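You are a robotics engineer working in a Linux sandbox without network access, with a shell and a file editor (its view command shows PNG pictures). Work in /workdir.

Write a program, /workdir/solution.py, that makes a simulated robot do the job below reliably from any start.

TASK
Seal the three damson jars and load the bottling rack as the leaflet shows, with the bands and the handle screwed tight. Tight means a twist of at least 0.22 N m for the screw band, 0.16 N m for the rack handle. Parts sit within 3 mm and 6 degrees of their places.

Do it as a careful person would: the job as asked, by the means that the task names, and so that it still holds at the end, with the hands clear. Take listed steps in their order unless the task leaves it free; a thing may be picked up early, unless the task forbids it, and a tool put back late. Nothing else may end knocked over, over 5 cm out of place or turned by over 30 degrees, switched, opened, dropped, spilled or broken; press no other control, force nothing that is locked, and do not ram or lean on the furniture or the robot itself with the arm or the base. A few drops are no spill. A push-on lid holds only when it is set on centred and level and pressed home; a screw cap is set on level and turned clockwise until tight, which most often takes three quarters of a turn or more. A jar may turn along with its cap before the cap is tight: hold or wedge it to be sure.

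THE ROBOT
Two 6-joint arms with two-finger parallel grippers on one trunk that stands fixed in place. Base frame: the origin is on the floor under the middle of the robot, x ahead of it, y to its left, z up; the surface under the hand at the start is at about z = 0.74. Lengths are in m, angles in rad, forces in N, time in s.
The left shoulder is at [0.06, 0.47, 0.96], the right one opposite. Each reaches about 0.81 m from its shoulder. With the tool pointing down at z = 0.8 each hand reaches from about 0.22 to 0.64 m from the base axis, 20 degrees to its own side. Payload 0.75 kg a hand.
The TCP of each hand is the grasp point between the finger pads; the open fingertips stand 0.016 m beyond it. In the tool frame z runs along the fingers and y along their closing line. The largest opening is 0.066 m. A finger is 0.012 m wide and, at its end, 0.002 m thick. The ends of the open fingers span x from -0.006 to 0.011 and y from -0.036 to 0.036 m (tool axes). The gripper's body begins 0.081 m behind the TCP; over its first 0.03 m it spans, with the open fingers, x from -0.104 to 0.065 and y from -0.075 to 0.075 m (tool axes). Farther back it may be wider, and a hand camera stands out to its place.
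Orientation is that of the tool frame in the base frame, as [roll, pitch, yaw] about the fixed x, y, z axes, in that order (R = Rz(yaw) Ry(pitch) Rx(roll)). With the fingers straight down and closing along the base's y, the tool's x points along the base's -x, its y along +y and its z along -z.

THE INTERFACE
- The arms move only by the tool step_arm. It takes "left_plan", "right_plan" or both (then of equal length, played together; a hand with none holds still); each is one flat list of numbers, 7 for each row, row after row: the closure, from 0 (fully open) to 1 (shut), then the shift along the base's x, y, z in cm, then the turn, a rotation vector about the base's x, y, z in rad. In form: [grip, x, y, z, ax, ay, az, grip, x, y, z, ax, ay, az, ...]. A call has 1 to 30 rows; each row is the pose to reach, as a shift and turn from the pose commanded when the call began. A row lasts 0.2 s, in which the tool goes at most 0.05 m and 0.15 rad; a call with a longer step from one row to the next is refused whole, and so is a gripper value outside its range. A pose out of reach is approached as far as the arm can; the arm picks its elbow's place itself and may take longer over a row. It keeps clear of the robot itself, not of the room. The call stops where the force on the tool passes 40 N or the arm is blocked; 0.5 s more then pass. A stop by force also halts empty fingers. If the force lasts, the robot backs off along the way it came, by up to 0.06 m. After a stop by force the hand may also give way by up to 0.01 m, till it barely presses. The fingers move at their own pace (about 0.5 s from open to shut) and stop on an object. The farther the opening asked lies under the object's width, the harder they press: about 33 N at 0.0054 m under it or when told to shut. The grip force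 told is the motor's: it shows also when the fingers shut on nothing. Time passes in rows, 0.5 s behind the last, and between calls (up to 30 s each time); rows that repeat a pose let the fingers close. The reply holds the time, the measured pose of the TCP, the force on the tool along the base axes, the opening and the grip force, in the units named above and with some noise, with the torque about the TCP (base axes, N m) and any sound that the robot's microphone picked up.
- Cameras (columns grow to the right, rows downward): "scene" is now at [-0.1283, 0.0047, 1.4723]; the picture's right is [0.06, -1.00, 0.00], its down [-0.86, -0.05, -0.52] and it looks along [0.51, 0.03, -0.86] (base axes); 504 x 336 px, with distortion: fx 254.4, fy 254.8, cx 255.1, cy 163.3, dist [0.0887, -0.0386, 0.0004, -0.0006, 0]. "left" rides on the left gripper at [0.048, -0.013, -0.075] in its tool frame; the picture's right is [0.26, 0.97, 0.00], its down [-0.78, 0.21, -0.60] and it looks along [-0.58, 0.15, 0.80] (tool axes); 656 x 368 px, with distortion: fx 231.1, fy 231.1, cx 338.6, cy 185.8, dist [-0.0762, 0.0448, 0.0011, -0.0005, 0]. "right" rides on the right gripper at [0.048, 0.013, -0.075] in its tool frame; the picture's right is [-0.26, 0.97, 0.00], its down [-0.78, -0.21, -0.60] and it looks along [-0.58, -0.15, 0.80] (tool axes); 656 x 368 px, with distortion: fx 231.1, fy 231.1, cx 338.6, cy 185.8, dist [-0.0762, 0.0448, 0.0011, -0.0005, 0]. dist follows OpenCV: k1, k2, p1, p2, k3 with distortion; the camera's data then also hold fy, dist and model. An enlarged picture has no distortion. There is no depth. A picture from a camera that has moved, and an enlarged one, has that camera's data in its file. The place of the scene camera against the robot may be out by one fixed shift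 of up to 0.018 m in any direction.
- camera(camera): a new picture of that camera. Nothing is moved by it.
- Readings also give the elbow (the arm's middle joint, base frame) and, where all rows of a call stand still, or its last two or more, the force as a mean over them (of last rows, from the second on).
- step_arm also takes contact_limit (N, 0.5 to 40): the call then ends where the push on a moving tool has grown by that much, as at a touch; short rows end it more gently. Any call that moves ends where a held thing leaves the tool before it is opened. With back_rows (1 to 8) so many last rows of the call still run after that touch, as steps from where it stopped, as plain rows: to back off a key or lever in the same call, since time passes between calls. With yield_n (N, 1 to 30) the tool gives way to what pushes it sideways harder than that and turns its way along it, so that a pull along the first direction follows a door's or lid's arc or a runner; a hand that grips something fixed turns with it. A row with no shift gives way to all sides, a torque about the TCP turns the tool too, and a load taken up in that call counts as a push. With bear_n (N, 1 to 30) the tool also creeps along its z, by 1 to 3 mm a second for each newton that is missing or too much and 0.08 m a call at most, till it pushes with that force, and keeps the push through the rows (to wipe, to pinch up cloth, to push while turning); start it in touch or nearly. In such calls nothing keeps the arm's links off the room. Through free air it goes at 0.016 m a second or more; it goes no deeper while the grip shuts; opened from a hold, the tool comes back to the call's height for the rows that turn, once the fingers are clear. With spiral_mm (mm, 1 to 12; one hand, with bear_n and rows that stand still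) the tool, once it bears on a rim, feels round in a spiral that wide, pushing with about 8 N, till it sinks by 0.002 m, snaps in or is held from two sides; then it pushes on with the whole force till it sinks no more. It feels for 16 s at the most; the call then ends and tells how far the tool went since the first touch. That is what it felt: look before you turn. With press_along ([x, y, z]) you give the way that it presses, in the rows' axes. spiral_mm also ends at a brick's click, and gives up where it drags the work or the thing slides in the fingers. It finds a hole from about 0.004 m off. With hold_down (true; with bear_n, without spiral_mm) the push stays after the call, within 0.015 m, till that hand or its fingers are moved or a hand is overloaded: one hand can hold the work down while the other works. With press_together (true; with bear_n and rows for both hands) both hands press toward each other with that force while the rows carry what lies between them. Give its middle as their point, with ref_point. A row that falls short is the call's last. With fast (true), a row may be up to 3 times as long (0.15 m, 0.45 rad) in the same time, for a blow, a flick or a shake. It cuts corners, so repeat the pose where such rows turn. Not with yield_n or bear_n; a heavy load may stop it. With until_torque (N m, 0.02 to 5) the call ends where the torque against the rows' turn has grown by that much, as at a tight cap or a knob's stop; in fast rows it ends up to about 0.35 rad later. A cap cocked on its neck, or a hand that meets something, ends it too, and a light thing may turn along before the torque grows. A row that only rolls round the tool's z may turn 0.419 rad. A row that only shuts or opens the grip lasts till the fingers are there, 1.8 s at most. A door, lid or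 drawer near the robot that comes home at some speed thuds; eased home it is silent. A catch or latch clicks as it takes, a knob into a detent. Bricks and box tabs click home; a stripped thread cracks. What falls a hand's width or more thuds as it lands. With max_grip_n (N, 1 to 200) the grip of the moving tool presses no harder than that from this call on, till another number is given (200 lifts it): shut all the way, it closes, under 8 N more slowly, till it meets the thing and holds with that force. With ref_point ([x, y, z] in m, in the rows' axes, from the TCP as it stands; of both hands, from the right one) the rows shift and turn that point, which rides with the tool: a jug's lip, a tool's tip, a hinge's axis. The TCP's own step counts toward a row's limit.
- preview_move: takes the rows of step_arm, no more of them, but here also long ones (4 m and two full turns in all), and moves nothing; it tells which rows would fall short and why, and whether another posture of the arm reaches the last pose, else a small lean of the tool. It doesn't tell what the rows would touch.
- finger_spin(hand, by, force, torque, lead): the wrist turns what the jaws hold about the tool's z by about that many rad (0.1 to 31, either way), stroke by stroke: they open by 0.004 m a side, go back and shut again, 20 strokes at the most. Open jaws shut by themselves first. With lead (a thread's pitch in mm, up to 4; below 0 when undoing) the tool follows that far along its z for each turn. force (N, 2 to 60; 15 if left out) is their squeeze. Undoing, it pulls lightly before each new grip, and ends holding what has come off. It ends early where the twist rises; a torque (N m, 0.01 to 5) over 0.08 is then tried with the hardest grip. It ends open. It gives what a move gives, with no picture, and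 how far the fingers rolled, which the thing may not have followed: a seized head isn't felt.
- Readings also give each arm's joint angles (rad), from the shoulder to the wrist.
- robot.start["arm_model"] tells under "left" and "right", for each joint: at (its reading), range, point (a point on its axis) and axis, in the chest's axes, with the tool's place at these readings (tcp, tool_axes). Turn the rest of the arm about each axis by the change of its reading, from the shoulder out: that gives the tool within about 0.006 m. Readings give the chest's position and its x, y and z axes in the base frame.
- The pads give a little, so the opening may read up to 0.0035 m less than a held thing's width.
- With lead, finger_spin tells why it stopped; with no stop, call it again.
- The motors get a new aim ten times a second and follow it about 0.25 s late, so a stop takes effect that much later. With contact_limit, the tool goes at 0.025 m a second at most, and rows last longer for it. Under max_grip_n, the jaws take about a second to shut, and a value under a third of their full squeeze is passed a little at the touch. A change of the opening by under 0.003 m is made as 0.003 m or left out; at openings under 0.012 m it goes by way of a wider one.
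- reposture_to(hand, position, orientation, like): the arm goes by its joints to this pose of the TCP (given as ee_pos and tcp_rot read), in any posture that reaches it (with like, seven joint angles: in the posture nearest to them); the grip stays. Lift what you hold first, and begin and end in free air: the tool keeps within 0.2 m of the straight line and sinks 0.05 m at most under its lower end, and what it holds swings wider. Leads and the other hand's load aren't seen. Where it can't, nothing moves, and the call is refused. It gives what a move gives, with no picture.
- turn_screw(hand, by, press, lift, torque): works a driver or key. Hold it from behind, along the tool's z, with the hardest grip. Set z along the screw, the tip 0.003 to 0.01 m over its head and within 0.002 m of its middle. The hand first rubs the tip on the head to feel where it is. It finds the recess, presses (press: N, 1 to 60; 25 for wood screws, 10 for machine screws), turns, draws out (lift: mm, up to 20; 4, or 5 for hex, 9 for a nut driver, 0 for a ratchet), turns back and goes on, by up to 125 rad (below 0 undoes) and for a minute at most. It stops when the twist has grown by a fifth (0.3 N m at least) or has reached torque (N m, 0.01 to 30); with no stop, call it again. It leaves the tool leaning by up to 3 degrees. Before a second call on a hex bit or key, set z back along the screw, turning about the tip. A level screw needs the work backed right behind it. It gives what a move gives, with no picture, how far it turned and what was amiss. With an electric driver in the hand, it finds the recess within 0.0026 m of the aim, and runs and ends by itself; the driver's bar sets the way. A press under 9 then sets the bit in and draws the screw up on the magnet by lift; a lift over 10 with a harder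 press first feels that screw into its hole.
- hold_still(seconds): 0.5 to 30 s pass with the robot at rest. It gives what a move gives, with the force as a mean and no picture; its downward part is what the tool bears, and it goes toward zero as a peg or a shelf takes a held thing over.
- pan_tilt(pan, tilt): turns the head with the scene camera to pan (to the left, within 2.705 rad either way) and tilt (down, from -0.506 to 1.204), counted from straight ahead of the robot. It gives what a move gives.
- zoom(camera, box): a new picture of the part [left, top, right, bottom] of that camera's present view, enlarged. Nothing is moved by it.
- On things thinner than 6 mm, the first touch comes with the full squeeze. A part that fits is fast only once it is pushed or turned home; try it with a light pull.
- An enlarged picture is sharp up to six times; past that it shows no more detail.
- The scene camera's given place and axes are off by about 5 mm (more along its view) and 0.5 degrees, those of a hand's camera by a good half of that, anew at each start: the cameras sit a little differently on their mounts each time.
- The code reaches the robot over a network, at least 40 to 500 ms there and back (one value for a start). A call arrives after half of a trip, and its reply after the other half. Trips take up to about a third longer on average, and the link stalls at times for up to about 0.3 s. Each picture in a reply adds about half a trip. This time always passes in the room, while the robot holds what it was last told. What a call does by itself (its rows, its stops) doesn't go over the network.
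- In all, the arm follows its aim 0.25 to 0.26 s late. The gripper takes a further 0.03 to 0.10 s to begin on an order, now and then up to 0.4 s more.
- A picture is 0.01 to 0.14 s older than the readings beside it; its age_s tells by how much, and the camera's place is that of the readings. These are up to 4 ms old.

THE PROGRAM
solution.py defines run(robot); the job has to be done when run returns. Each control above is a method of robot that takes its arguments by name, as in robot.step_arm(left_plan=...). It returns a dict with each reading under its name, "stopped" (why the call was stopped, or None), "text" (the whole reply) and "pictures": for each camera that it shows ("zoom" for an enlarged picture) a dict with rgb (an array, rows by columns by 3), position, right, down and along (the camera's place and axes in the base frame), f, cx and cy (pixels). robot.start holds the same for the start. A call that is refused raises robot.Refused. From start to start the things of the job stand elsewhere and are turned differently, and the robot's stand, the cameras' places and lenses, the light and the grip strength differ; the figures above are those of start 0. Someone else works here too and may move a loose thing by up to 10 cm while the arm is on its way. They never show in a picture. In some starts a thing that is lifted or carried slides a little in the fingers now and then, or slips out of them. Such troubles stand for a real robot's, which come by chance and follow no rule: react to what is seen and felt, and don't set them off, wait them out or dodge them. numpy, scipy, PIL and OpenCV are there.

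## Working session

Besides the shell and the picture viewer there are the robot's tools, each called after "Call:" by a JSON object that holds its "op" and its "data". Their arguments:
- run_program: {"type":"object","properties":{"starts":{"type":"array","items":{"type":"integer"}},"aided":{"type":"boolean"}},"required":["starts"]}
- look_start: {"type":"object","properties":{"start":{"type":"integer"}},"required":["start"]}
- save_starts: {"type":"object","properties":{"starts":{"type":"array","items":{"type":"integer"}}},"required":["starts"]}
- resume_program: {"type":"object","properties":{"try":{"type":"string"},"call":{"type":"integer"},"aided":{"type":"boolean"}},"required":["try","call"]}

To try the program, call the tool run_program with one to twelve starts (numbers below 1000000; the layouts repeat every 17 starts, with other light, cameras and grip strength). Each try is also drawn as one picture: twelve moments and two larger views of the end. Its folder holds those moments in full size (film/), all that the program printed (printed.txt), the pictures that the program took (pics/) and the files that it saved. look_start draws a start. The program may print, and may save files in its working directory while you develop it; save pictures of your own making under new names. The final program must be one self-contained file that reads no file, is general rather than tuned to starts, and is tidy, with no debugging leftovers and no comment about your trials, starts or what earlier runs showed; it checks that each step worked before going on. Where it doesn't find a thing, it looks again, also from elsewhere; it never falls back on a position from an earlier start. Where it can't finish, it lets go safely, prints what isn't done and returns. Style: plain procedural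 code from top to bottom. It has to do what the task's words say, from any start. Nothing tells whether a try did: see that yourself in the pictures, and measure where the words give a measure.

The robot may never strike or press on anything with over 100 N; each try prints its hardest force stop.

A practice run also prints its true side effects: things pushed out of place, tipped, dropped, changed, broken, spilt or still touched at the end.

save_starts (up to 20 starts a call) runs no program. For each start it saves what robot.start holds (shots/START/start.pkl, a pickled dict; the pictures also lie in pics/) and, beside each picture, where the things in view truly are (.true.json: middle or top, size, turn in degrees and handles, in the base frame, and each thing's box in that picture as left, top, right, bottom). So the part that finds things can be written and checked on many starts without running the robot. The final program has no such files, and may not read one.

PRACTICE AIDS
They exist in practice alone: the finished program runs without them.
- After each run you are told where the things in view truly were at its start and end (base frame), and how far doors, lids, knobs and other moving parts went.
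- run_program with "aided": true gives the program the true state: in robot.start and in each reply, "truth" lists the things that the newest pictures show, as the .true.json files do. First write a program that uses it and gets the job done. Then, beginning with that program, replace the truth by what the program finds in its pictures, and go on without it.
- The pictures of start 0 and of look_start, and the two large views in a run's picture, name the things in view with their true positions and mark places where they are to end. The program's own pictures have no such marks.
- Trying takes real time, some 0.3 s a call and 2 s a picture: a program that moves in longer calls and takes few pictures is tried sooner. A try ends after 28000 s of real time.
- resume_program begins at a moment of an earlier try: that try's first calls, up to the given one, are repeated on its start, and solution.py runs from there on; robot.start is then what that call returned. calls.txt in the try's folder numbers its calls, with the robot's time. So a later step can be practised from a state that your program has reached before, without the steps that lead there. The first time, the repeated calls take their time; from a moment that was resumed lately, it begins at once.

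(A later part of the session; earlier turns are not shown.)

```bash
cd /workdir && wc -l src/*.py solution.py && ls runs | tail -5
```

```text
   180 src/a_core.py
   296 src/c_vision.py
   173 src/d_motion.py
   155 src/e_space.py
   197 src/f_look.py
   375 src/g_find.py
   288 src/h_plan.py
   190 src/i_hands.py
   234 src/j_steps.py
    99 src/k_main.py
  2318 solution.py
  4505 total
030_start85
031_start85
032_start85
033_start85
034_start85
```

```bash
cd /workdir && cat src/a_core.py src/c_vision.py src/d_motion.py
```

```text
"""Seal three damson jars and load the bottling rack as the leaflet shows."""
import itertools

import cv2
import numpy as np
from scipy.optimize import least_squares
from scipy.spatial.transform import Rotation

# ---------------------------------------------------------------- geometry

TABLE = 0.74
UP = np.array([0.0, 0.0, 1.0])
EYE = np.eye(3)
DOWN = np.diag([-1.0, 1.0, -1.0])


def norm(v):
    return float(np.linalg.norm(v))


def unit(v):
    return np.asarray(v, float) / max(norm(v), 1e-12)


def cross(a, b):
    return np.array([a[1] * b[2] - a[2] * b[1], a[2] * b[0] - a[0] * b[2], a[0] * b[1] - a[1] * b[0]])


def rx(a):
    c, s = np.cos(a), np.sin(a)
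    return np.array([[1, 0, 0], [0, c, -s], [0, s, c]])


def ry(a):
    c, s = np.cos(a), np.sin(a)
    return np.array([[c, 0, s], [0, 1, 0], [-s, 0, c]])


def rz(a):
    c, s = np.cos(a), np.sin(a)
    return np.array([[c, -s, 0], [s, c, 0], [0, 0, 1]])


def turn(v):
    """The rotation matrix of a rotation vector."""
    return cv2.Rodrigues(np.asarray(v, float))[0]


def turn_of(R):
    """The rotation vector of a rotation matrix."""
    return Rotation.from_matrix(R).as_rotvec()


def angle(a, b):
    return float(np.arctan2(norm(cross(a, b)), np.dot(a, b)))


def swing(a, b):
    """The smallest rotation that takes direction a to direction b."""
    axis = cross(a, b)
    if norm(axis) < 1e-9:
        axis = cross(a, [0.6, 0.7, 0.3])
    return turn(unit(axis) * angle(a, b))


def heading(a):
    return np.array([np.cos(a), np.sin(a), 0.0])


def compose(a, b):
    """Poses are (position, rotation) pairs; this is pose b, given in frame a, in a's own frame of reference."""
    return a[0] + a[1] @ b[0], a[1] @ b[1]


def invert(a):
    return -a[1].T @ a[0], a[1].T


def shifted(a, d):
    return a[0] + d, a[1]


# ---------------------------------------------------------------- the arms' kinematics

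SIDE = {"left": -1, "right": 1}
OTHER = {"left": "right", "right": "left"}
SHOULDER = {hand: np.array([0.06, -0.47 * s, 0.96]) for hand, s in SIDE.items()}
UPPER_ARM = np.array([0.05955, 0.0, 0.3])
FOREARM = 0.3
WRIST_TO_TCP = 0.1997
LINK_TO_TOOL = np.array([[0, 0, 1.0], [0, 1, 0], [-1, 0, 0]])
# Joint ranges that are used: the elbow stays bent and the wrist stays away from its straight, singular posture.
JOINT_MIN = np.array([-1.2, -1.1, 0.42, -2.9, 0.28, -2.97])
JOINT_MAX = np.array([1.7, 1.21, 2.9, 2.9, 2.12, 2.97])
MAX_OPENING = 0.066

ARM = {}


def chain(hand, q):
    """The nominal tool pose at joint angles q, with the joints' axes and a point on each."""
    s, base = SIDE[hand], SHOULDER[hand]
    waist = rz(s * q[0])
    upper = waist @ ry(q[1])
    fore = upper @ ry(q[2] - np.pi / 2)
    rolled = fore @ rx(s * q[3])
    palm = rolled @ ry(q[4]) @ rx(s * q[5])
    elbow = base + upper @ UPPER_ARM
    wrist = elbow + FOREARM * fore[:, 0]
    axes = np.array([s * UP, waist[:, 1], waist[:, 1], s * fore[:, 0], rolled[:, 1], s * palm[:, 0]])
    points = np.array([base, base, elbow, wrist, wrist, wrist])
    return wrist + WRIST_TO_TCP * palm[:, 0], palm @ LINK_TO_TOOL, axes, points


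def forward(hand, q):
    return chain(hand, q)[:2]


def inverse(hand, pose):
    """Joint angles for a nominal tool pose, or None where it is out of reach."""
    s, palm = SIDE[hand], pose[1] @ LINK_TO_TOOL.T
    w = pose[0] - WRIST_TO_TCP * palm[:, 0] - SHOULDER[hand]
    out, a, d = np.hypot(w[0], w[1]), norm(UPPER_ARM), norm(w)
    if not 0.05 < d < a + FOREARM - 1e-4:
        return None
    kink = np.arctan2(UPPER_ARM[0], UPPER_ARM[2])
    waist = np.arctan2(w[1], w[0])
    lift = np.arctan2(out, w[2]) - np.arccos((a * a + d * d - FOREARM ** 2) / (2 * a * d)) - kink
    bend = np.pi - np.arccos((a * a + FOREARM ** 2 - d * d) / (2 * a * FOREARM)) + kink
    M = (rz(waist) @ ry(lift + bend - np.pi / 2)).T @ palm
    return np.array([s * waist, lift, bend, s * np.arctan2(M[1, 0], -M[2, 0]),
                     np.arccos(np.clip(M[0, 0], -1, 1)), s * np.arctan2(M[0, 1], M[0, 2])])


def gravity_levers(q):
    """How hard the arm's weight pulls on each joint, as a lever arm in m."""
    pitch = q[1] + q[2] - np.pi / 2
    upper = UPPER_ARM[0] * np.cos(q[1]) + UPPER_ARM[2] * np.sin(q[1])
    palm = 0.03 * (np.cos(pitch) * np.cos(q[4]) - np.sin(pitch) * np.cos(q[3]) * np.sin(q[4]))
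    fore = 0.52 * FOREARM * np.cos(pitch) + palm
    twist = -0.03 * np.cos(pitch) * np.sin(q[3]) * np.sin(q[4])
    nod = 0.03 * (np.cos(pitch) * np.cos(q[3]) * np.cos(q[4]) - np.sin(pitch) * np.sin(q[4]))
    return np.array([0.0, 0.83 * upper + fore, fore, twist, nod, 0.0])


# An arm's errors: joint zeros (6), bending under its weight (6), base shift and turn (6), camera shift and turn (6).
ERROR_SPREAD = np.array([0.02, 0.02, 0.02, 0.03, 0.03, 0.04, 1e-6, 0.03, 0.06, 0.1, 0.1, 1e-6,
                         0.008, 0.008, 0.008, 0.01, 0.01, 0.01, 0.004, 0.004, 0.004, 0.008, 0.008, 0.008])


def camera_pose(hand, q, errors=None):
    """Where a hand's camera truly is when its arm reads q."""
    e = ARM[hand]["errors"] if errors is None else errors
    p, R = forward(hand, q + e[:6] + e[6:12] * gravity_levers(q))
    B = turn(e[15:18])
    flange = SHOULDER[hand] + e[12:15] + B @ (p - SHOULDER[hand]), B @ R
    mount = ARM[hand]["mount"]
    return compose(flange, (mount[0] + e[18:21], turn(e[21:24]) @ mount[1]))


def tool_pose(hand, q=None):
    """Where the fingers truly are when the arm reads q (by default: now)."""
    return compose(camera_pose(hand, ARM[hand]["q"] if q is None else q), ARM[hand]["fingers"])


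def joints_for(hand, pose, margin=0.0):
    """The readings at which the fingers truly have this pose, or None where the arm cannot take it."""
    e, mount = ARM[hand]["errors"], ARM[hand]["mount"]
    camera = compose(pose, invert(ARM[hand]["fingers"]))
    p, R = compose(camera, invert((mount[0] + e[18:21], turn(e[21:24]) @ mount[1])))
    B = turn(-e[15:18])
    q = inverse(hand, (SHOULDER[hand] + B @ (p - SHOULDER[hand] - e[12:15]), B @ R))
    if q is None:
        return None
    q = q - e[:6]
    q = q - e[6:12] * gravity_levers(q)
    q[5] = (q[5] + np.pi) % (2 * np.pi) - np.pi
    return q if (q > JOINT_MIN + margin).all() and (q < JOINT_MAX - margin).all() else None


# ---------------------------------------------------------------- the parts' shapes

def tube(r_out, z0, z1, edges="tbw", r_in=0.0, x=0.0, y=0.0):
    """A tube or cylinder, sizes in mm. Edges that show: t(op) and b(ottom) rims, T and B inner rims, w(all).

    A g among them marks glass, which hides only glass.
    """
    return (x / 1e3, y / 1e3, r_in / 1e3, r_out / 1e3, z0 / 1e3, z1 / 1e3, edges)


CUPS = [0.0662 * heading(np.pi / 2 + k * 2 * np.pi / 3) for k in range(3)]
SHAPE = {
    "rack": [tube(104.6, 0, 4, "t"), tube(13.8, 4, 20, "tw"), tube(3, 20, 34, "tw")]
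    + [tube(34.4, 4, 26, "tTw", 31.3, 1e3 * c[0], 1e3 * c[1]) for c in CUPS],
    "jar": [tube(30, 0, 64, "bwg"), tube(26, 64, 84, "g"), tube(20.2, 84, 92, "g"), tube(27.3, 3, 63, "w"),
            tube(23, 63, 81, "")],
    "ring": [tube(26, 0, 2.4, "tbTBw", 21)],
    "lid": [tube(26, 0, 9.2)],
    "band": [tube(30, 0, 21.4, "bBw", 28), tube(30, 21.4, 22.8, "tTB", 20.2)],
    "handle": [tube(13.3, 0, 3.9, "tbBw", 3.3), tube(7.5, 3.9, 95.2, "w"), tube(16.95, 95.2, 135, "tbTw", 4.1)],
    "thermometer": [tube(0.3, 0, 2, "b"), tube(1.3, 2, 4, ""), tube(2.5, 4, 85, "w"), tube(21, 85, 98)],
}
# Arcs that show on a jar's glass top: radius, height, from and to which angle off the viewer, darker inside (1) or out.
JAR_ARCS = [(20.0, 84.3, 0, 50, -1), (23.2, 80.7, 0, 150, 1), (26.7, 78.0, 0, 90, 1), (26.4, 80.4, 0, 30, -1),
            (25.9, 83.9, 30, 180, 1), (20.0, 91.9, 70, 180, 1), (20.6, 84.0, 135, 180, 1), (29.3, 65.3, 60, 115, 1)]
HEIGHT = {kind: max(t[5] for t in tubes) for kind, tubes in SHAPE.items()}
RADIUS = {kind: max(t[3] for t in tubes) for kind, tubes in SHAPE.items()}
SIZE = {kind: np.hypot(HEIGHT[kind], RADIUS[kind]) for kind in SHAPE}
# Parts that stand out by their colour are found by their outline in this mix of the log red, green and blue.
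TINT = {"ring": np.array([1.0, -1.0, 0.0]), "band": np.array([0.4, 0.6, -1.0]), "jar": np.array([-0.5, -0.4, -0.3])}


def middle(kind, pose):
    return pose[0] + pose[1][:, 2] * HEIGHT[kind] / 2


def opaque(kind):
    return [t for t in SHAPE[kind] if "g" not in t[6]]


def hidden(eye, points, tubes, slack=0.0003):
    """Which of the points lie behind one of the tubes, seen from eye (all in the tubes' frame)."""
    ray, out = points - eye, np.zeros(len(points), bool)
    a = ray[:, 0] ** 2 + ray[:, 1] ** 2 + 1e-18
    dz = np.where(np.abs(ray[:, 2]) < 1e-9, 1e-9, ray[:, 2])
    for x, y, r_in, r_out, z0, z1, _ in tubes:
        ox, oy = eye[0] - x, eye[1] - y
        b, c = ray[:, 0] * ox + ray[:, 1] * oy, ox * ox + oy * oy
        t0, t1 = (z0 + slack - eye[2]) / dz, (z1 - slack - eye[2]) / dz
        square = b * b - a * (c - (r_out - slack) ** 2)
        root = np.sqrt(np.maximum(square, 0))
        enter = np.maximum(np.maximum(np.minimum(t0, t1), 0), (-b - root) / a)
        leave = np.minimum(np.minimum(np.maximum(t0, t1), 1), (-b + root) / a)
        hit = (square > 0) & (enter < leave)
        if r_in > 0:
            square = b * b - a * (c - (r_in + slack) ** 2)
            root = np.sqrt(np.maximum(square, 0))
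            hit &= ~((square > 0) & ((-b - root) / a <= enter) & ((-b + root) / a >= leave))
        out |= hit
    return out


def outline(kind, pose, eye, step):
    """Points on the part's visible edges, a step apart, with their tangents and outward directions."""
    eye, layers = pose[1].T @ (eye - pose[0]), {}
    for x, y, r_in, r_out, z0, z1, edges in SHAPE[kind]:
        found = layers.setdefault("g" in edges, [np.zeros((0, 9))])
        for mark, r, z, cap, wall in (("t", r_out, z1, 1, 1), ("b", r_out, z0, -1, 1),
                                      ("T", r_in, z1, 1, -1), ("B", r_in, z0, -1, -1)):
            if mark in edges:
                a = np.linspace(0, 2 * np.pi, max(8, int(2 * np.pi * r / step)), endpoint=False)
                radial = np.stack([np.cos(a), np.sin(a), 0 * a], 1)
                P = [x, y, z] + r * radial
                rim = np.hstack([P, radial[:, [1, 0, 2]] * [-1, 1, 0], wall * radial + cap * UP])
                if kind in TINT:
                    rim = rim[cap * (eye[2] - z) * wall * ((eye - P) * radial).sum(1) < 0]
                found.append(rim)
        off = np.hypot(eye[0] - x, eye[1] - y)
        if "w" in edges and off > r_out:
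            n = max(1, int((z1 - z0) / step))
            heights = np.outer(z0 + (z1 - z0) * (np.arange(n) + 0.5) / n, UP)
            for sign in (-1, 1):
                radial = heading(np.arctan2(eye[1] - y, eye[0] - x) + sign * np.arccos(r_out / off))
                found.append(np.hstack([[x, y, 0] + r_out * radial + heights, np.tile(np.r_[UP, radial], (n, 1))]))
    layers = {glass: np.vstack(found) for glass, found in layers.items()}
    found = [P[~hidden(eye, P[:, :3], SHAPE[kind] if glass else opaque(kind))] for glass, P in layers.items()]
    for r, z, start, end, sign in JAR_ARCS if kind == "jar" else ():
        a = np.arange(np.radians(start), np.radians(end), 700 * step / r) + 350 * step / r
        a = np.arctan2(eye[1], eye[0]) + np.r_[a, -a]
        radial = np.stack([np.cos(a), np.sin(a), 0 * a], 1)
        found.append(np.hstack([(r * radial + z * UP) / 1e3, radial[:, [1, 0, 2]] * [-1, 1, 0], sign * radial]))
    found = np.vstack(found)
    return pose[0] + found[:, :3] @ pose[1].T, found[:, 3:6] @ pose[1].T, found[:, 6:] @ pose[1].T


# ---------------------------------------------------------------- pictures

def project(view, points):
    X = (np.asarray(points) - view["pose"][0]) @ view["pose"][1]
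    depth = np.maximum(X[..., 2], 1e-3)
    x, y = X[..., 0] / depth, X[..., 1] / depth
    if view["dist"] is not None:
        k1, k2, p1, p2, k3 = view["dist"]
        r2 = np.minimum(x * x + y * y, 4.0)
        k = 1 + r2 * (k1 + r2 * (k2 + r2 * k3))
        x, y = x * k + 2 * p1 * x * y + p2 * (r2 + 2 * x * x), y * k + p1 * (r2 + 2 * y * y) + 2 * p2 * x * y
    return np.stack([view["cx"] + view["fx"] * x, view["cy"] + view["fy"] * y], -1)


def read_view(picture):
    """A picture with its camera's data as read; "log" is its smoothed logarithm, "mask" what is not to be used."""
    u, _, vt = np.linalg.svd(np.stack([picture["right"], picture["down"], picture["along"]], 1))
    rgb = np.asarray(picture["rgb"])
    return {"rgb": rgb, "log": cv2.GaussianBlur(np.log(rgb.astype(np.float32) + 20), (0, 0), 0.8),
            "pose": (np.array(picture["position"], float), u @ vt), "mask": np.zeros(rgb.shape[:2], bool),
            "fx": picture["f"], "fy": picture.get("fy", picture["f"]), "cx": picture["cx"], "cy": picture["cy"],
            "dist": picture.get("dist")}


def in_view(view, pixels, border=3):
    rows, cols = view["mask"].shape
    u, v = pixels[..., 0], pixels[..., 1]
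    inside = (u > border) & (u < cols - 1 - border) & (v > border) & (v < rows - 1 - border)
    inside[inside] = ~view["mask"][v[inside].astype(int), u[inside].astype(int)]
    return inside


def pixel_size(view, point):
    """The length in m that one pixel covers at a point."""
    return max(0.03, (point - view["pose"][0]) @ view["pose"][1][:, 2]) / view["fx"]


def sample(image, pixels):
    pixels = pixels.astype(np.float32)
    return cv2.remap(image, pixels[..., 0], pixels[..., 1], cv2.INTER_LINEAR, borderMode=cv2.BORDER_REPLICATE)


def image_edges(view, P, tangent, outward):
    """Pixels of edge points, and the edges' outward normals in the picture."""
    p = project(view, P)
    along = project(view, P + 1e-4 * tangent) - p
    n = along[:, ::-1] * [1, -1] / (np.linalg.norm(along, axis=1)[:, None] + 1e-12)
    n *= np.where(((project(view, P + 1e-4 * outward) - p) * n).sum(1) < 0, -1, 1)[:, None]
    return p, n


def seen_edges(view, kind, pose, covers=(), spacing=5.0):
    """A part's edge points that no other part (covers: kind and pose) hides, with their pixels and normals."""
    eye = view["pose"][0]
    P, tangent, outward = outline(kind, pose, eye, max(spacing * pixel_size(view, pose[0]), 0.0008))
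    keep = (P - eye) @ view["pose"][1][:, 2] > 0.02
    for other, (p, R) in covers:
        keep &= ~hidden(R.T @ (eye - p), (P - p) @ R, opaque(other), -0.0003)
    return (P[keep],) + image_edges(view, P[keep], tangent[keep], outward[keep])


def nearest_edges(view, tint, p, n, reach):
    """For each pixel, the offset along its normal to the best edge within about reach pixels, and that edge's weight."""
    step = max(0.5, reach / 6)
    s = np.arange(-np.ceil(2 * reach / step) - 2, np.ceil(2 * reach / step) + 2.5) * step
    line = p[:, None] + s[:, None] * n[:, None]
    side = (n[:, ::-1] * [1, -1])[:, None]
    profile = sum(sample(view["log"], line + k * side) for k in (-1.2, 0, 1.2)) / 3
    rise = (profile[:, 2:] - profile[:, :-2]) / min(2 * step, 2.5)
    g = np.linalg.norm(rise, axis=2) if tint is None else np.maximum(-rise @ tint, 0) * 1.5
< truncated lines 346-359 >
...at32))[..., None]
        gy, gx = np.gradient(image, axis=(0, 1))
        xx, yy, xy = (gx * gx).sum(2), (gy * gy).sum(2), (gx * gy).sum(2)
        if tint is None:
            shading = sum(np.square(cv2.GaussianBlur(g, (0, 0), 3)).sum(2) for g in (gx, gy))
            field = np.dstack([xx - yy, 2 * xy]) / (xx + yy + 3 * shading + 0.04 ** 2)[..., None]
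        else:
            field = -np.dstack([gx, gy]) / np.sqrt(xx + yy + 0.08 ** 2)[..., None]
        field[view["mask"]] = 0
        field[[0, -1]] = field[:, [0, -1]] = 0
        view[key] = cv2.GaussianBlur(field.astype(np.float32), (0, 0), blur)
    return view[key]


def edge_match(view, tint, pixels, n, blur):
    """How well edges with normals n lie on the picture's edges, summed, for each row of their pixels."""
    if tint is None:
        n = np.stack([n[:, 0] ** 2 - n[:, 1] ** 2, 2 * n[:, 0] * n[:, 1]], 1)
    return np.einsum("spk,pk->s", sample(edge_field(view, tint, blur), pixels), n)


def moved(pose, centre, motion):
    """The pose after a motion: a shift and a rotation vector about centre."""
    R = turn(motion[3:])
    return centre + motion[:3] + R @ (pose[0] - centre), R @ pose[1]


def match_shifts(view, parts, shifts, stride, covers, spacing=8.0):
    """How well the parts' edges lie on the picture's after each of the shifts, which are a stride (pixels) apart."""
    score, count = np.zeros(len(shifts)), 1
    for i, (kind, pose) in enumerate(parts):
        P, p, n = seen_edges(view, kind, pose, list(covers) + parts[:i] + parts[i + 1:], spacing)
        if len(p):
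            flow = (project(view, P + 1e-3 * EYE[:, None]) - p).reshape(3, -1) / 1e-3
            score += edge_match(view, TINT.get(kind), p + (shifts @ flow).reshape(len(shifts), -1, 2), n, 0.6 * stride)
            count += len(p)
    return score / count


def slide(view, parts, centre, spread, motion, reach, depth, covers, rolls):
    """Search a grid around motion, reach across the line of sight and depth along it, for the best matches of edges."""
    size, (eye, axes), now = pixel_size(view, centre), view["pose"], centre + motion[:3]
    stride = max(0.7, reach / size / 11)
    steps = np.arange(-np.ceil(reach / size / stride), np.ceil(reach / size / stride) + 1) * stride
    ray, freedom = unit(now - eye), np.diag(np.square(spread[:3]))
    to_pixels = (project(view, now + 1e-3 * EYE) - project(view, now)).T / 1e-3
    across = freedom @ to_pixels.T @ np.linalg.inv(to_pixels @ freedom @ to_pixels.T)
    depths = np.linspace(-depth, depth, 5) if depth > 2 * stride * size else [0.0]
    grid = np.stack(np.meshgrid(steps, steps, depths), -1).reshape(-1, 3) @ np.vstack([across.T, ray])
    peaks = []
    for roll in rolls:
        trial = np.r_[motion[:3], turn_of(turn(roll * (UP if spread[3] < spread[5] else ray)) @ turn(motion[3:]))]
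        score = match_shifts(view, [(kind, moved(pose, centre, trial)) for kind, pose in parts], grid, stride, covers)
        score *= np.exp(-0.01 * np.square((motion[:3] + grid) / spread[:3]).sum(1))
        for _ in range(3):
            i = score.argmax()
            peaks.append((score[i], trial + np.r_[grid[i], 0, 0, 0]))
            apart = grid - grid[i]
            score[np.linalg.norm(apart - 0.8 * np.outer(apart @ ray, ray), axis=1) < 2.2 * stride * size] = -1
    peaks.sort(key=lambda peak: -peak[0])
    return [motion for score, motion in peaks[:4] if score >= min(0.7 * peaks[0][0], peaks[0][0])]


def refine(edges_at, centre, spread, motion, reach):
    """Least squares for the motion that lays edges on the pictures'.

    edges_at(motion) lists (view, tint, points, pixels, normals); spread is the prior's (3 m, 3 rad); reach is in m.
    """
    prior, motion = np.diag(1 / np.square(spread)), np.array(motion, float)
    fit = {"motion": motion, "good": 0.0, "count": 0, "info": 0 * prior}
    for wide in list(reach * 0.75 ** np.arange(max(2, int(np.log(reach / 0.0002) / 0.29)))) + [0]:
        rows = []
        for view, tint, P, p, n in edges_at(motion):
            keep = in_view(view, p)
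            if keep.any():
                P, p, n, size = P[keep], p[keep], n[keep], pixel_size(view, centre)
                floor = max(1.0, 0.0003 / size)
                width = max(floor, wide / size)
                offset, weight = nearest_edges(view, tint, p, n, width)
                J = np.stack([((project(view, P + 1e-4 * d) - p) * n).sum(1) for d in EYE], 1) / 1e-4
                J = np.hstack([J, np.cross(P - centre - motion[:3], J)])
                rows.append(np.column_stack([J / width, offset / width, weight, np.full(len(P), width / floor)]))
        if not rows:
            return fit
        rows = np.vstack(rows)
        J, offset, weight, step = rows[:, :6], rows[:, 6], rows[:, 7], np.zeros(6)
        trust = min(1.0, 60 / len(rows)) / 0.4 ** 2
        for _ in range(4):
            w = trust * weight / (1 + ((offset - J @ step) / 0.5) ** 2)
            info = (J * w[:, None]).T @ J
            step = np.linalg.solve(info + prior, J.T @ (w * offset) - prior @ motion)
        motion = np.r_[motion[:3] + step[:3], turn_of(turn(step[3:]) @ turn(motion[3:]))]
        good = float(np.mean((np.abs(offset - J @ step) * rows[:, 8] < 0.9) * np.minimum(1, 2 * weight)))
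        fit = {"motion": motion, "good": good, "count": len(rows), "info": info}
    return fit


def align(views, parts, spread, search=0.0, covers=(), reach=0.001, roll=0.0):
    """Fit parts (kind and pose), moving as one body, to the views; fit["pose"] is that of the first part.

    They may be off by search (m) and roll (rad) as a whole, and after that their edges by reach (m).
    """
    centre = middle(*parts[0])

    def edges_at(motion):
        now = [(k, moved(pose, centre, motion)) for k, pose in parts]
        return [(view, TINT.get(k)) + seen_edges(view, k, pose, list(covers) + now[:i] + now[i + 1:])
                for view in views for i, (k, pose) in enumerate(now)]

    starts, spread, rolls = [np.zeros(6)], np.array(spread), np.linspace(-roll, roll, 5 if roll else 1)
    if search:
        depth = min(0.016, 2 / norm(unit(centre - views[0]["pose"][0]) / spread[:3]))
        starts = [slide(views[0], parts, centre, spread, rough, 0.3 * search, 0.6 * depth, covers, 0.3 * rolls)[0]
                  for rough in slide(views[0], parts, centre, spread, starts[0], search, depth, covers, rolls)]
    fit = max((refine(edges_at, centre, spread, start, max(reach, search / 25)) for start in starts),
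              key=lambda fit: fit["good"] * fit["count"] ** 0.3 - 0.02 * norm(fit["motion"] / spread) ** 2)
    fit["pose"], fit["centre"] = moved(parts[0][1], centre, fit["motion"]), centre + fit["motion"][:3]
    return fit


# ---------------------------------------------------------------- moving the arms

WORLD = {"parts": [], "boxes": {}, "mishaps": []}
# The joints are springs with friction: N m per rad, and the sag and half dead band in rad (per m of gravity lever).
STIFFNESS = np.array([43.0, 265.0, 227.0, 10.6, 37.1, 10.4])
SAG = np.array([0.0, 0.076, 0.04, 0.45, 0.45, 0.0])
DEAD_BAND = np.array([0.002, 0.008, 0.0065, 0.003, 0.0045, 0.003])
BAND_PER_SAG = np.array([0.0, 0.53, 0.4, 0.0, 0.0, 0.0])
SHOULDER_LAG = 0.08  # further behind its command than this, the shoulder has no torque left to lift the arm
JOINT_SCATTER = np.array([0.0013, 0.0018, 0.0027, 0.0025, 0.0025, 0.0022])
FAR_OFF = np.array([0.025, 0.04, 0.04, 0.05, 0.05, 0.05])
NO_PUSH = np.zeros(6)


def read_pose(reply, hand):
    return np.array(reply[hand + "_ee_pos"]), Rotation.from_euler("xyz", reply[hand + "_tcp_rot"]).as_matrix()


def take_readings(reply):
    """Note the jaws' openings and the joint angles; these come in coarse steps, so the tool's pose refines them."""
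    for hand, arm in ARM.items():
        if hand + "_ee_pos" in reply:
            rough, weights = np.delete(reply[hand + "_joint angles"], 2), np.array([6, 6, 6, 0.6, 0.6, 0.6])
            (p, R), (p0, R0) = read_pose(reply, hand), forward(hand, rough)
            J, miss = weights[:, None] * jacobian(hand, rough), weights * np.r_[p - p0, turn_of(R @ R0.T)]
            arm["q"] = rough + np.linalg.solve(J.T @ J + np.eye(6), J.T @ miss)
            arm["width"] = reply[hand + "_gripper_width"]


def order(name, **arguments):
    try:
        reply = getattr(WORLD["robot"], name)(**arguments)
    except WORLD["robot"].Refused as refusal:
        raise RuntimeError(f"{name} was refused: {refusal}") from None
    take_readings(reply)
    return reply


def jacobian(hand, q, point=(0.0, 0.0, 0.0)):
    """How a point of the tool shifts, and the tool turns, with each joint."""
    p, R, axes, points = chain(hand, q)
    return np.vstack([np.cross(axes, p + R @ point - points).T, axes.T])


def aim_for(hand, q, way, push=NO_PUSH):
    """The command that leaves the readings at q, each joint coming its way (1, -1, 0), while the tool exerts push."""
    arm = ARM[hand]
    sag = SAG * gravity_levers(q) - jacobian(hand, q).T @ (push + np.r_[0, 0, arm["weight"], 0, 0, 0]) / STIFFNESS
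    return q - sag - arm["sag"] + way * (DEAD_BAND + BAND_PER_SAG * np.abs(sag) + arm["band"])


def send(hand, aims, **options):
    """Command joint angles one after the other, a row each; steps too long for a row are divided."""
    arm, poses, last = ARM[hand], [], ARM[hand]["aim"]
    for aim in aims:
        a, b = forward(hand, last), forward(hand, aim)
        n = int(max(norm(b[0] - a[0]) / 0.042, norm(turn_of(b[1] @ a[1].T)) / 0.135)) + 1
        poses += [last + (aim - last) * (i + 1) / n for i in range(n)]
        last = aim
    while poses:
        start, plan = forward(hand, arm["aim"]), []
        for aim in poses[:30]:
            p, R = forward(hand, aim)
            plan += [arm["closure"], *(100 * (p - start[0])), *turn_of(R @ start[1].T)]
        reply = order("step_arm", **{hand + "_plan": [float(x) for x in plan]}, **options)
        arm["aim"], poses = poses[:30][-1], poses[30:]
        trouble = reply["stopped"] or any("out of reach" in key for key in reply)
        if trouble:
            arm["aim"], arm["lost"] = aim_for(hand, arm["q"], 0), True
            raise RuntimeError(f"the {hand} arm was stopped: {reply['stopped'] or 'out of reach'}")
    return reply


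def recover_command(hand):
    """After a stop the arm's command is not known; give it an absolute one where it stands."""
    arm = ARM[hand]
    aim = aim_for(hand, np.clip(arm["q"], JOINT_MIN, JOINT_MAX), 0)
    p, R = forward(hand, aim)
    order("reposture_to", hand=hand, position=p.tolist(), orientation=Rotation.from_matrix(R).as_euler("xyz").tolist(),
          like=np.insert(aim, 2, 0.0).tolist())
    arm["aim"], arm["lost"] = aim, False


def drive(hand, path, push=NO_PUSH, free=True, **options):
    """Lead the readings through the joint angles of path. In free air, the miss teaches the arm's sag and friction."""
    arm = ARM[hand]
    at, way, run, aims = arm["q"].copy(), np.zeros(6), np.zeros(6), []
    for q in path:
        step = np.where(np.abs(q - at) > 0.0005, q - at, 0)
        run = np.where(step * run < 0, 0, run) + step
        way = np.sign(run)
        if not aims:
            aims.append(aim_for(hand, at, 0.8 * way, push))
        spare = SHOULDER_LAG - (at - aim_for(hand, at, -1, push))[1]
        rows = int(max(0.0, -step[1]) / max(0.01, 1.4 * spare)) + 1
        aims += [aim_for(hand, at + step * (i + 1) / rows, way, push) for i in range(rows)]
        at = at + step
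    reply = send(hand, aims + [aims[-1], aim_for(hand, at, 0, push)], **options)
    if free and (np.abs(arm["q"] - at) > FAR_OFF).any():
        arm["lost"] = True
        raise RuntimeError(f"the {hand} arm has not got where it was sent")
    if free:
        miss = np.clip(arm["q"] - at, -0.01, 0.01) * (np.abs(run) > 0.004)
        arm["sag"] = np.clip(arm["sag"] + 0.2 * miss, -0.015, 0.015)
        arm["band"] = np.clip(arm["band"] - 0.1 * way * miss, -0.5 * DEAD_BAND, DEAD_BAND)
    return reply


def reachable(hand, pose):
    q = joints_for(hand, pose)
    if q is None:
        raise RuntimeError(f"the {hand} arm cannot reach there")
    return q


def between(a, b, share):
    """The pose this share of the way from a to b."""
    return a[0] + share * (b[0] - a[0]), turn(share * turn_of(b[1] @ a[1].T)) @ a[1]


def line_to(hand, pose, step):
    """Joint angles along the straight way from the fingers' present pose."""
    start = tool_pose(hand)
    n = int(max(norm(pose[0] - start[0]) / step, norm(turn_of(pose[1] @ start[1].T)) / 0.1)) + 1
    path = [joints_for(hand, between(start, pose, (i + 1) / n)) for i in range(n - 1)]
    return [q for q in path if q is not None] + [reachable(hand, pose)]


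def glide(hand, pose, step=0.012, **options):
    return drive(hand, line_to(hand, pose, step), **options)


def settle(hand, pose, point, slack, tries=6, up=UP):
    """Bring a point of the tool to within slack (m along x, y and up, and rad) of its place in pose.

    Every joint that moves adds its own scatter, so each try moves those that give it the best chance.
    """
    goal, scale = pose[0] + pose[1] @ point, np.diag(1 / np.r_[slack, slack[3], 3 * slack[3]])
    scale[:2, 2] = -up[:2] / slack[:2]
    for attempt in range(tries + 1):
        q, now = ARM[hand]["q"], tool_pose(hand)
        miss = scale @ np.r_[goal - now[0] - now[1] @ point, turn_of(pose[1] @ now[1].T)]
        if norm(miss) < 1 + 0.7 * attempt / tries or attempt == tries:
            return norm(miss)
        J, choices = scale @ jacobian(hand, q, point), []
        for pick in range(1, 64):
            used = np.array([pick >> j & 1 for j in range(6)], bool)
            step = np.zeros(6)
            step[used] = np.linalg.solve(J[:, used].T @ J[:, used] + 100 * np.eye(used.sum()), J[:, used].T @ miss)
            rest, spread = miss - J @ step, (J * used * JOINT_SCATTER ** 2) @ J.T + 0.3 * np.eye(6)
            choices.append((rest @ np.linalg.solve(spread, rest) + np.linalg.slogdet(spread)[1], step))
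        drive(hand, [q + min(choices, key=lambda choice: choice[0])[1]])


def set_jaws(hand, width, force=200):
    """Open the jaws to a width, or with width 0 shut them with no more than this force; gives the opening."""
    ARM[hand]["closure"] = float(np.clip(1 - width / MAX_OPENING, 0, 1))
    send(hand, [ARM[hand]["aim"]] * (3 if width else 5), max_grip_n=force)
    return ARM[hand]["width"]


def start_arms(robot):
    WORLD["robot"] = robot
    for hand in SIDE:
        lens = read_view(robot.start["pictures"][hand])
        mount = compose(invert(read_pose(robot.start, hand)), lens["pose"])
        ARM[hand] = {"lens": lens, "mount": mount, "fingers": invert(mount), "errors": np.zeros(24), "closure": 0.0,
                     "sag": np.zeros(6), "band": np.zeros(6), "weight": 0.0, "lost": True, "held": None}
    take_readings(robot.start)
    for hand in SIDE:
        recover_command(hand)
```

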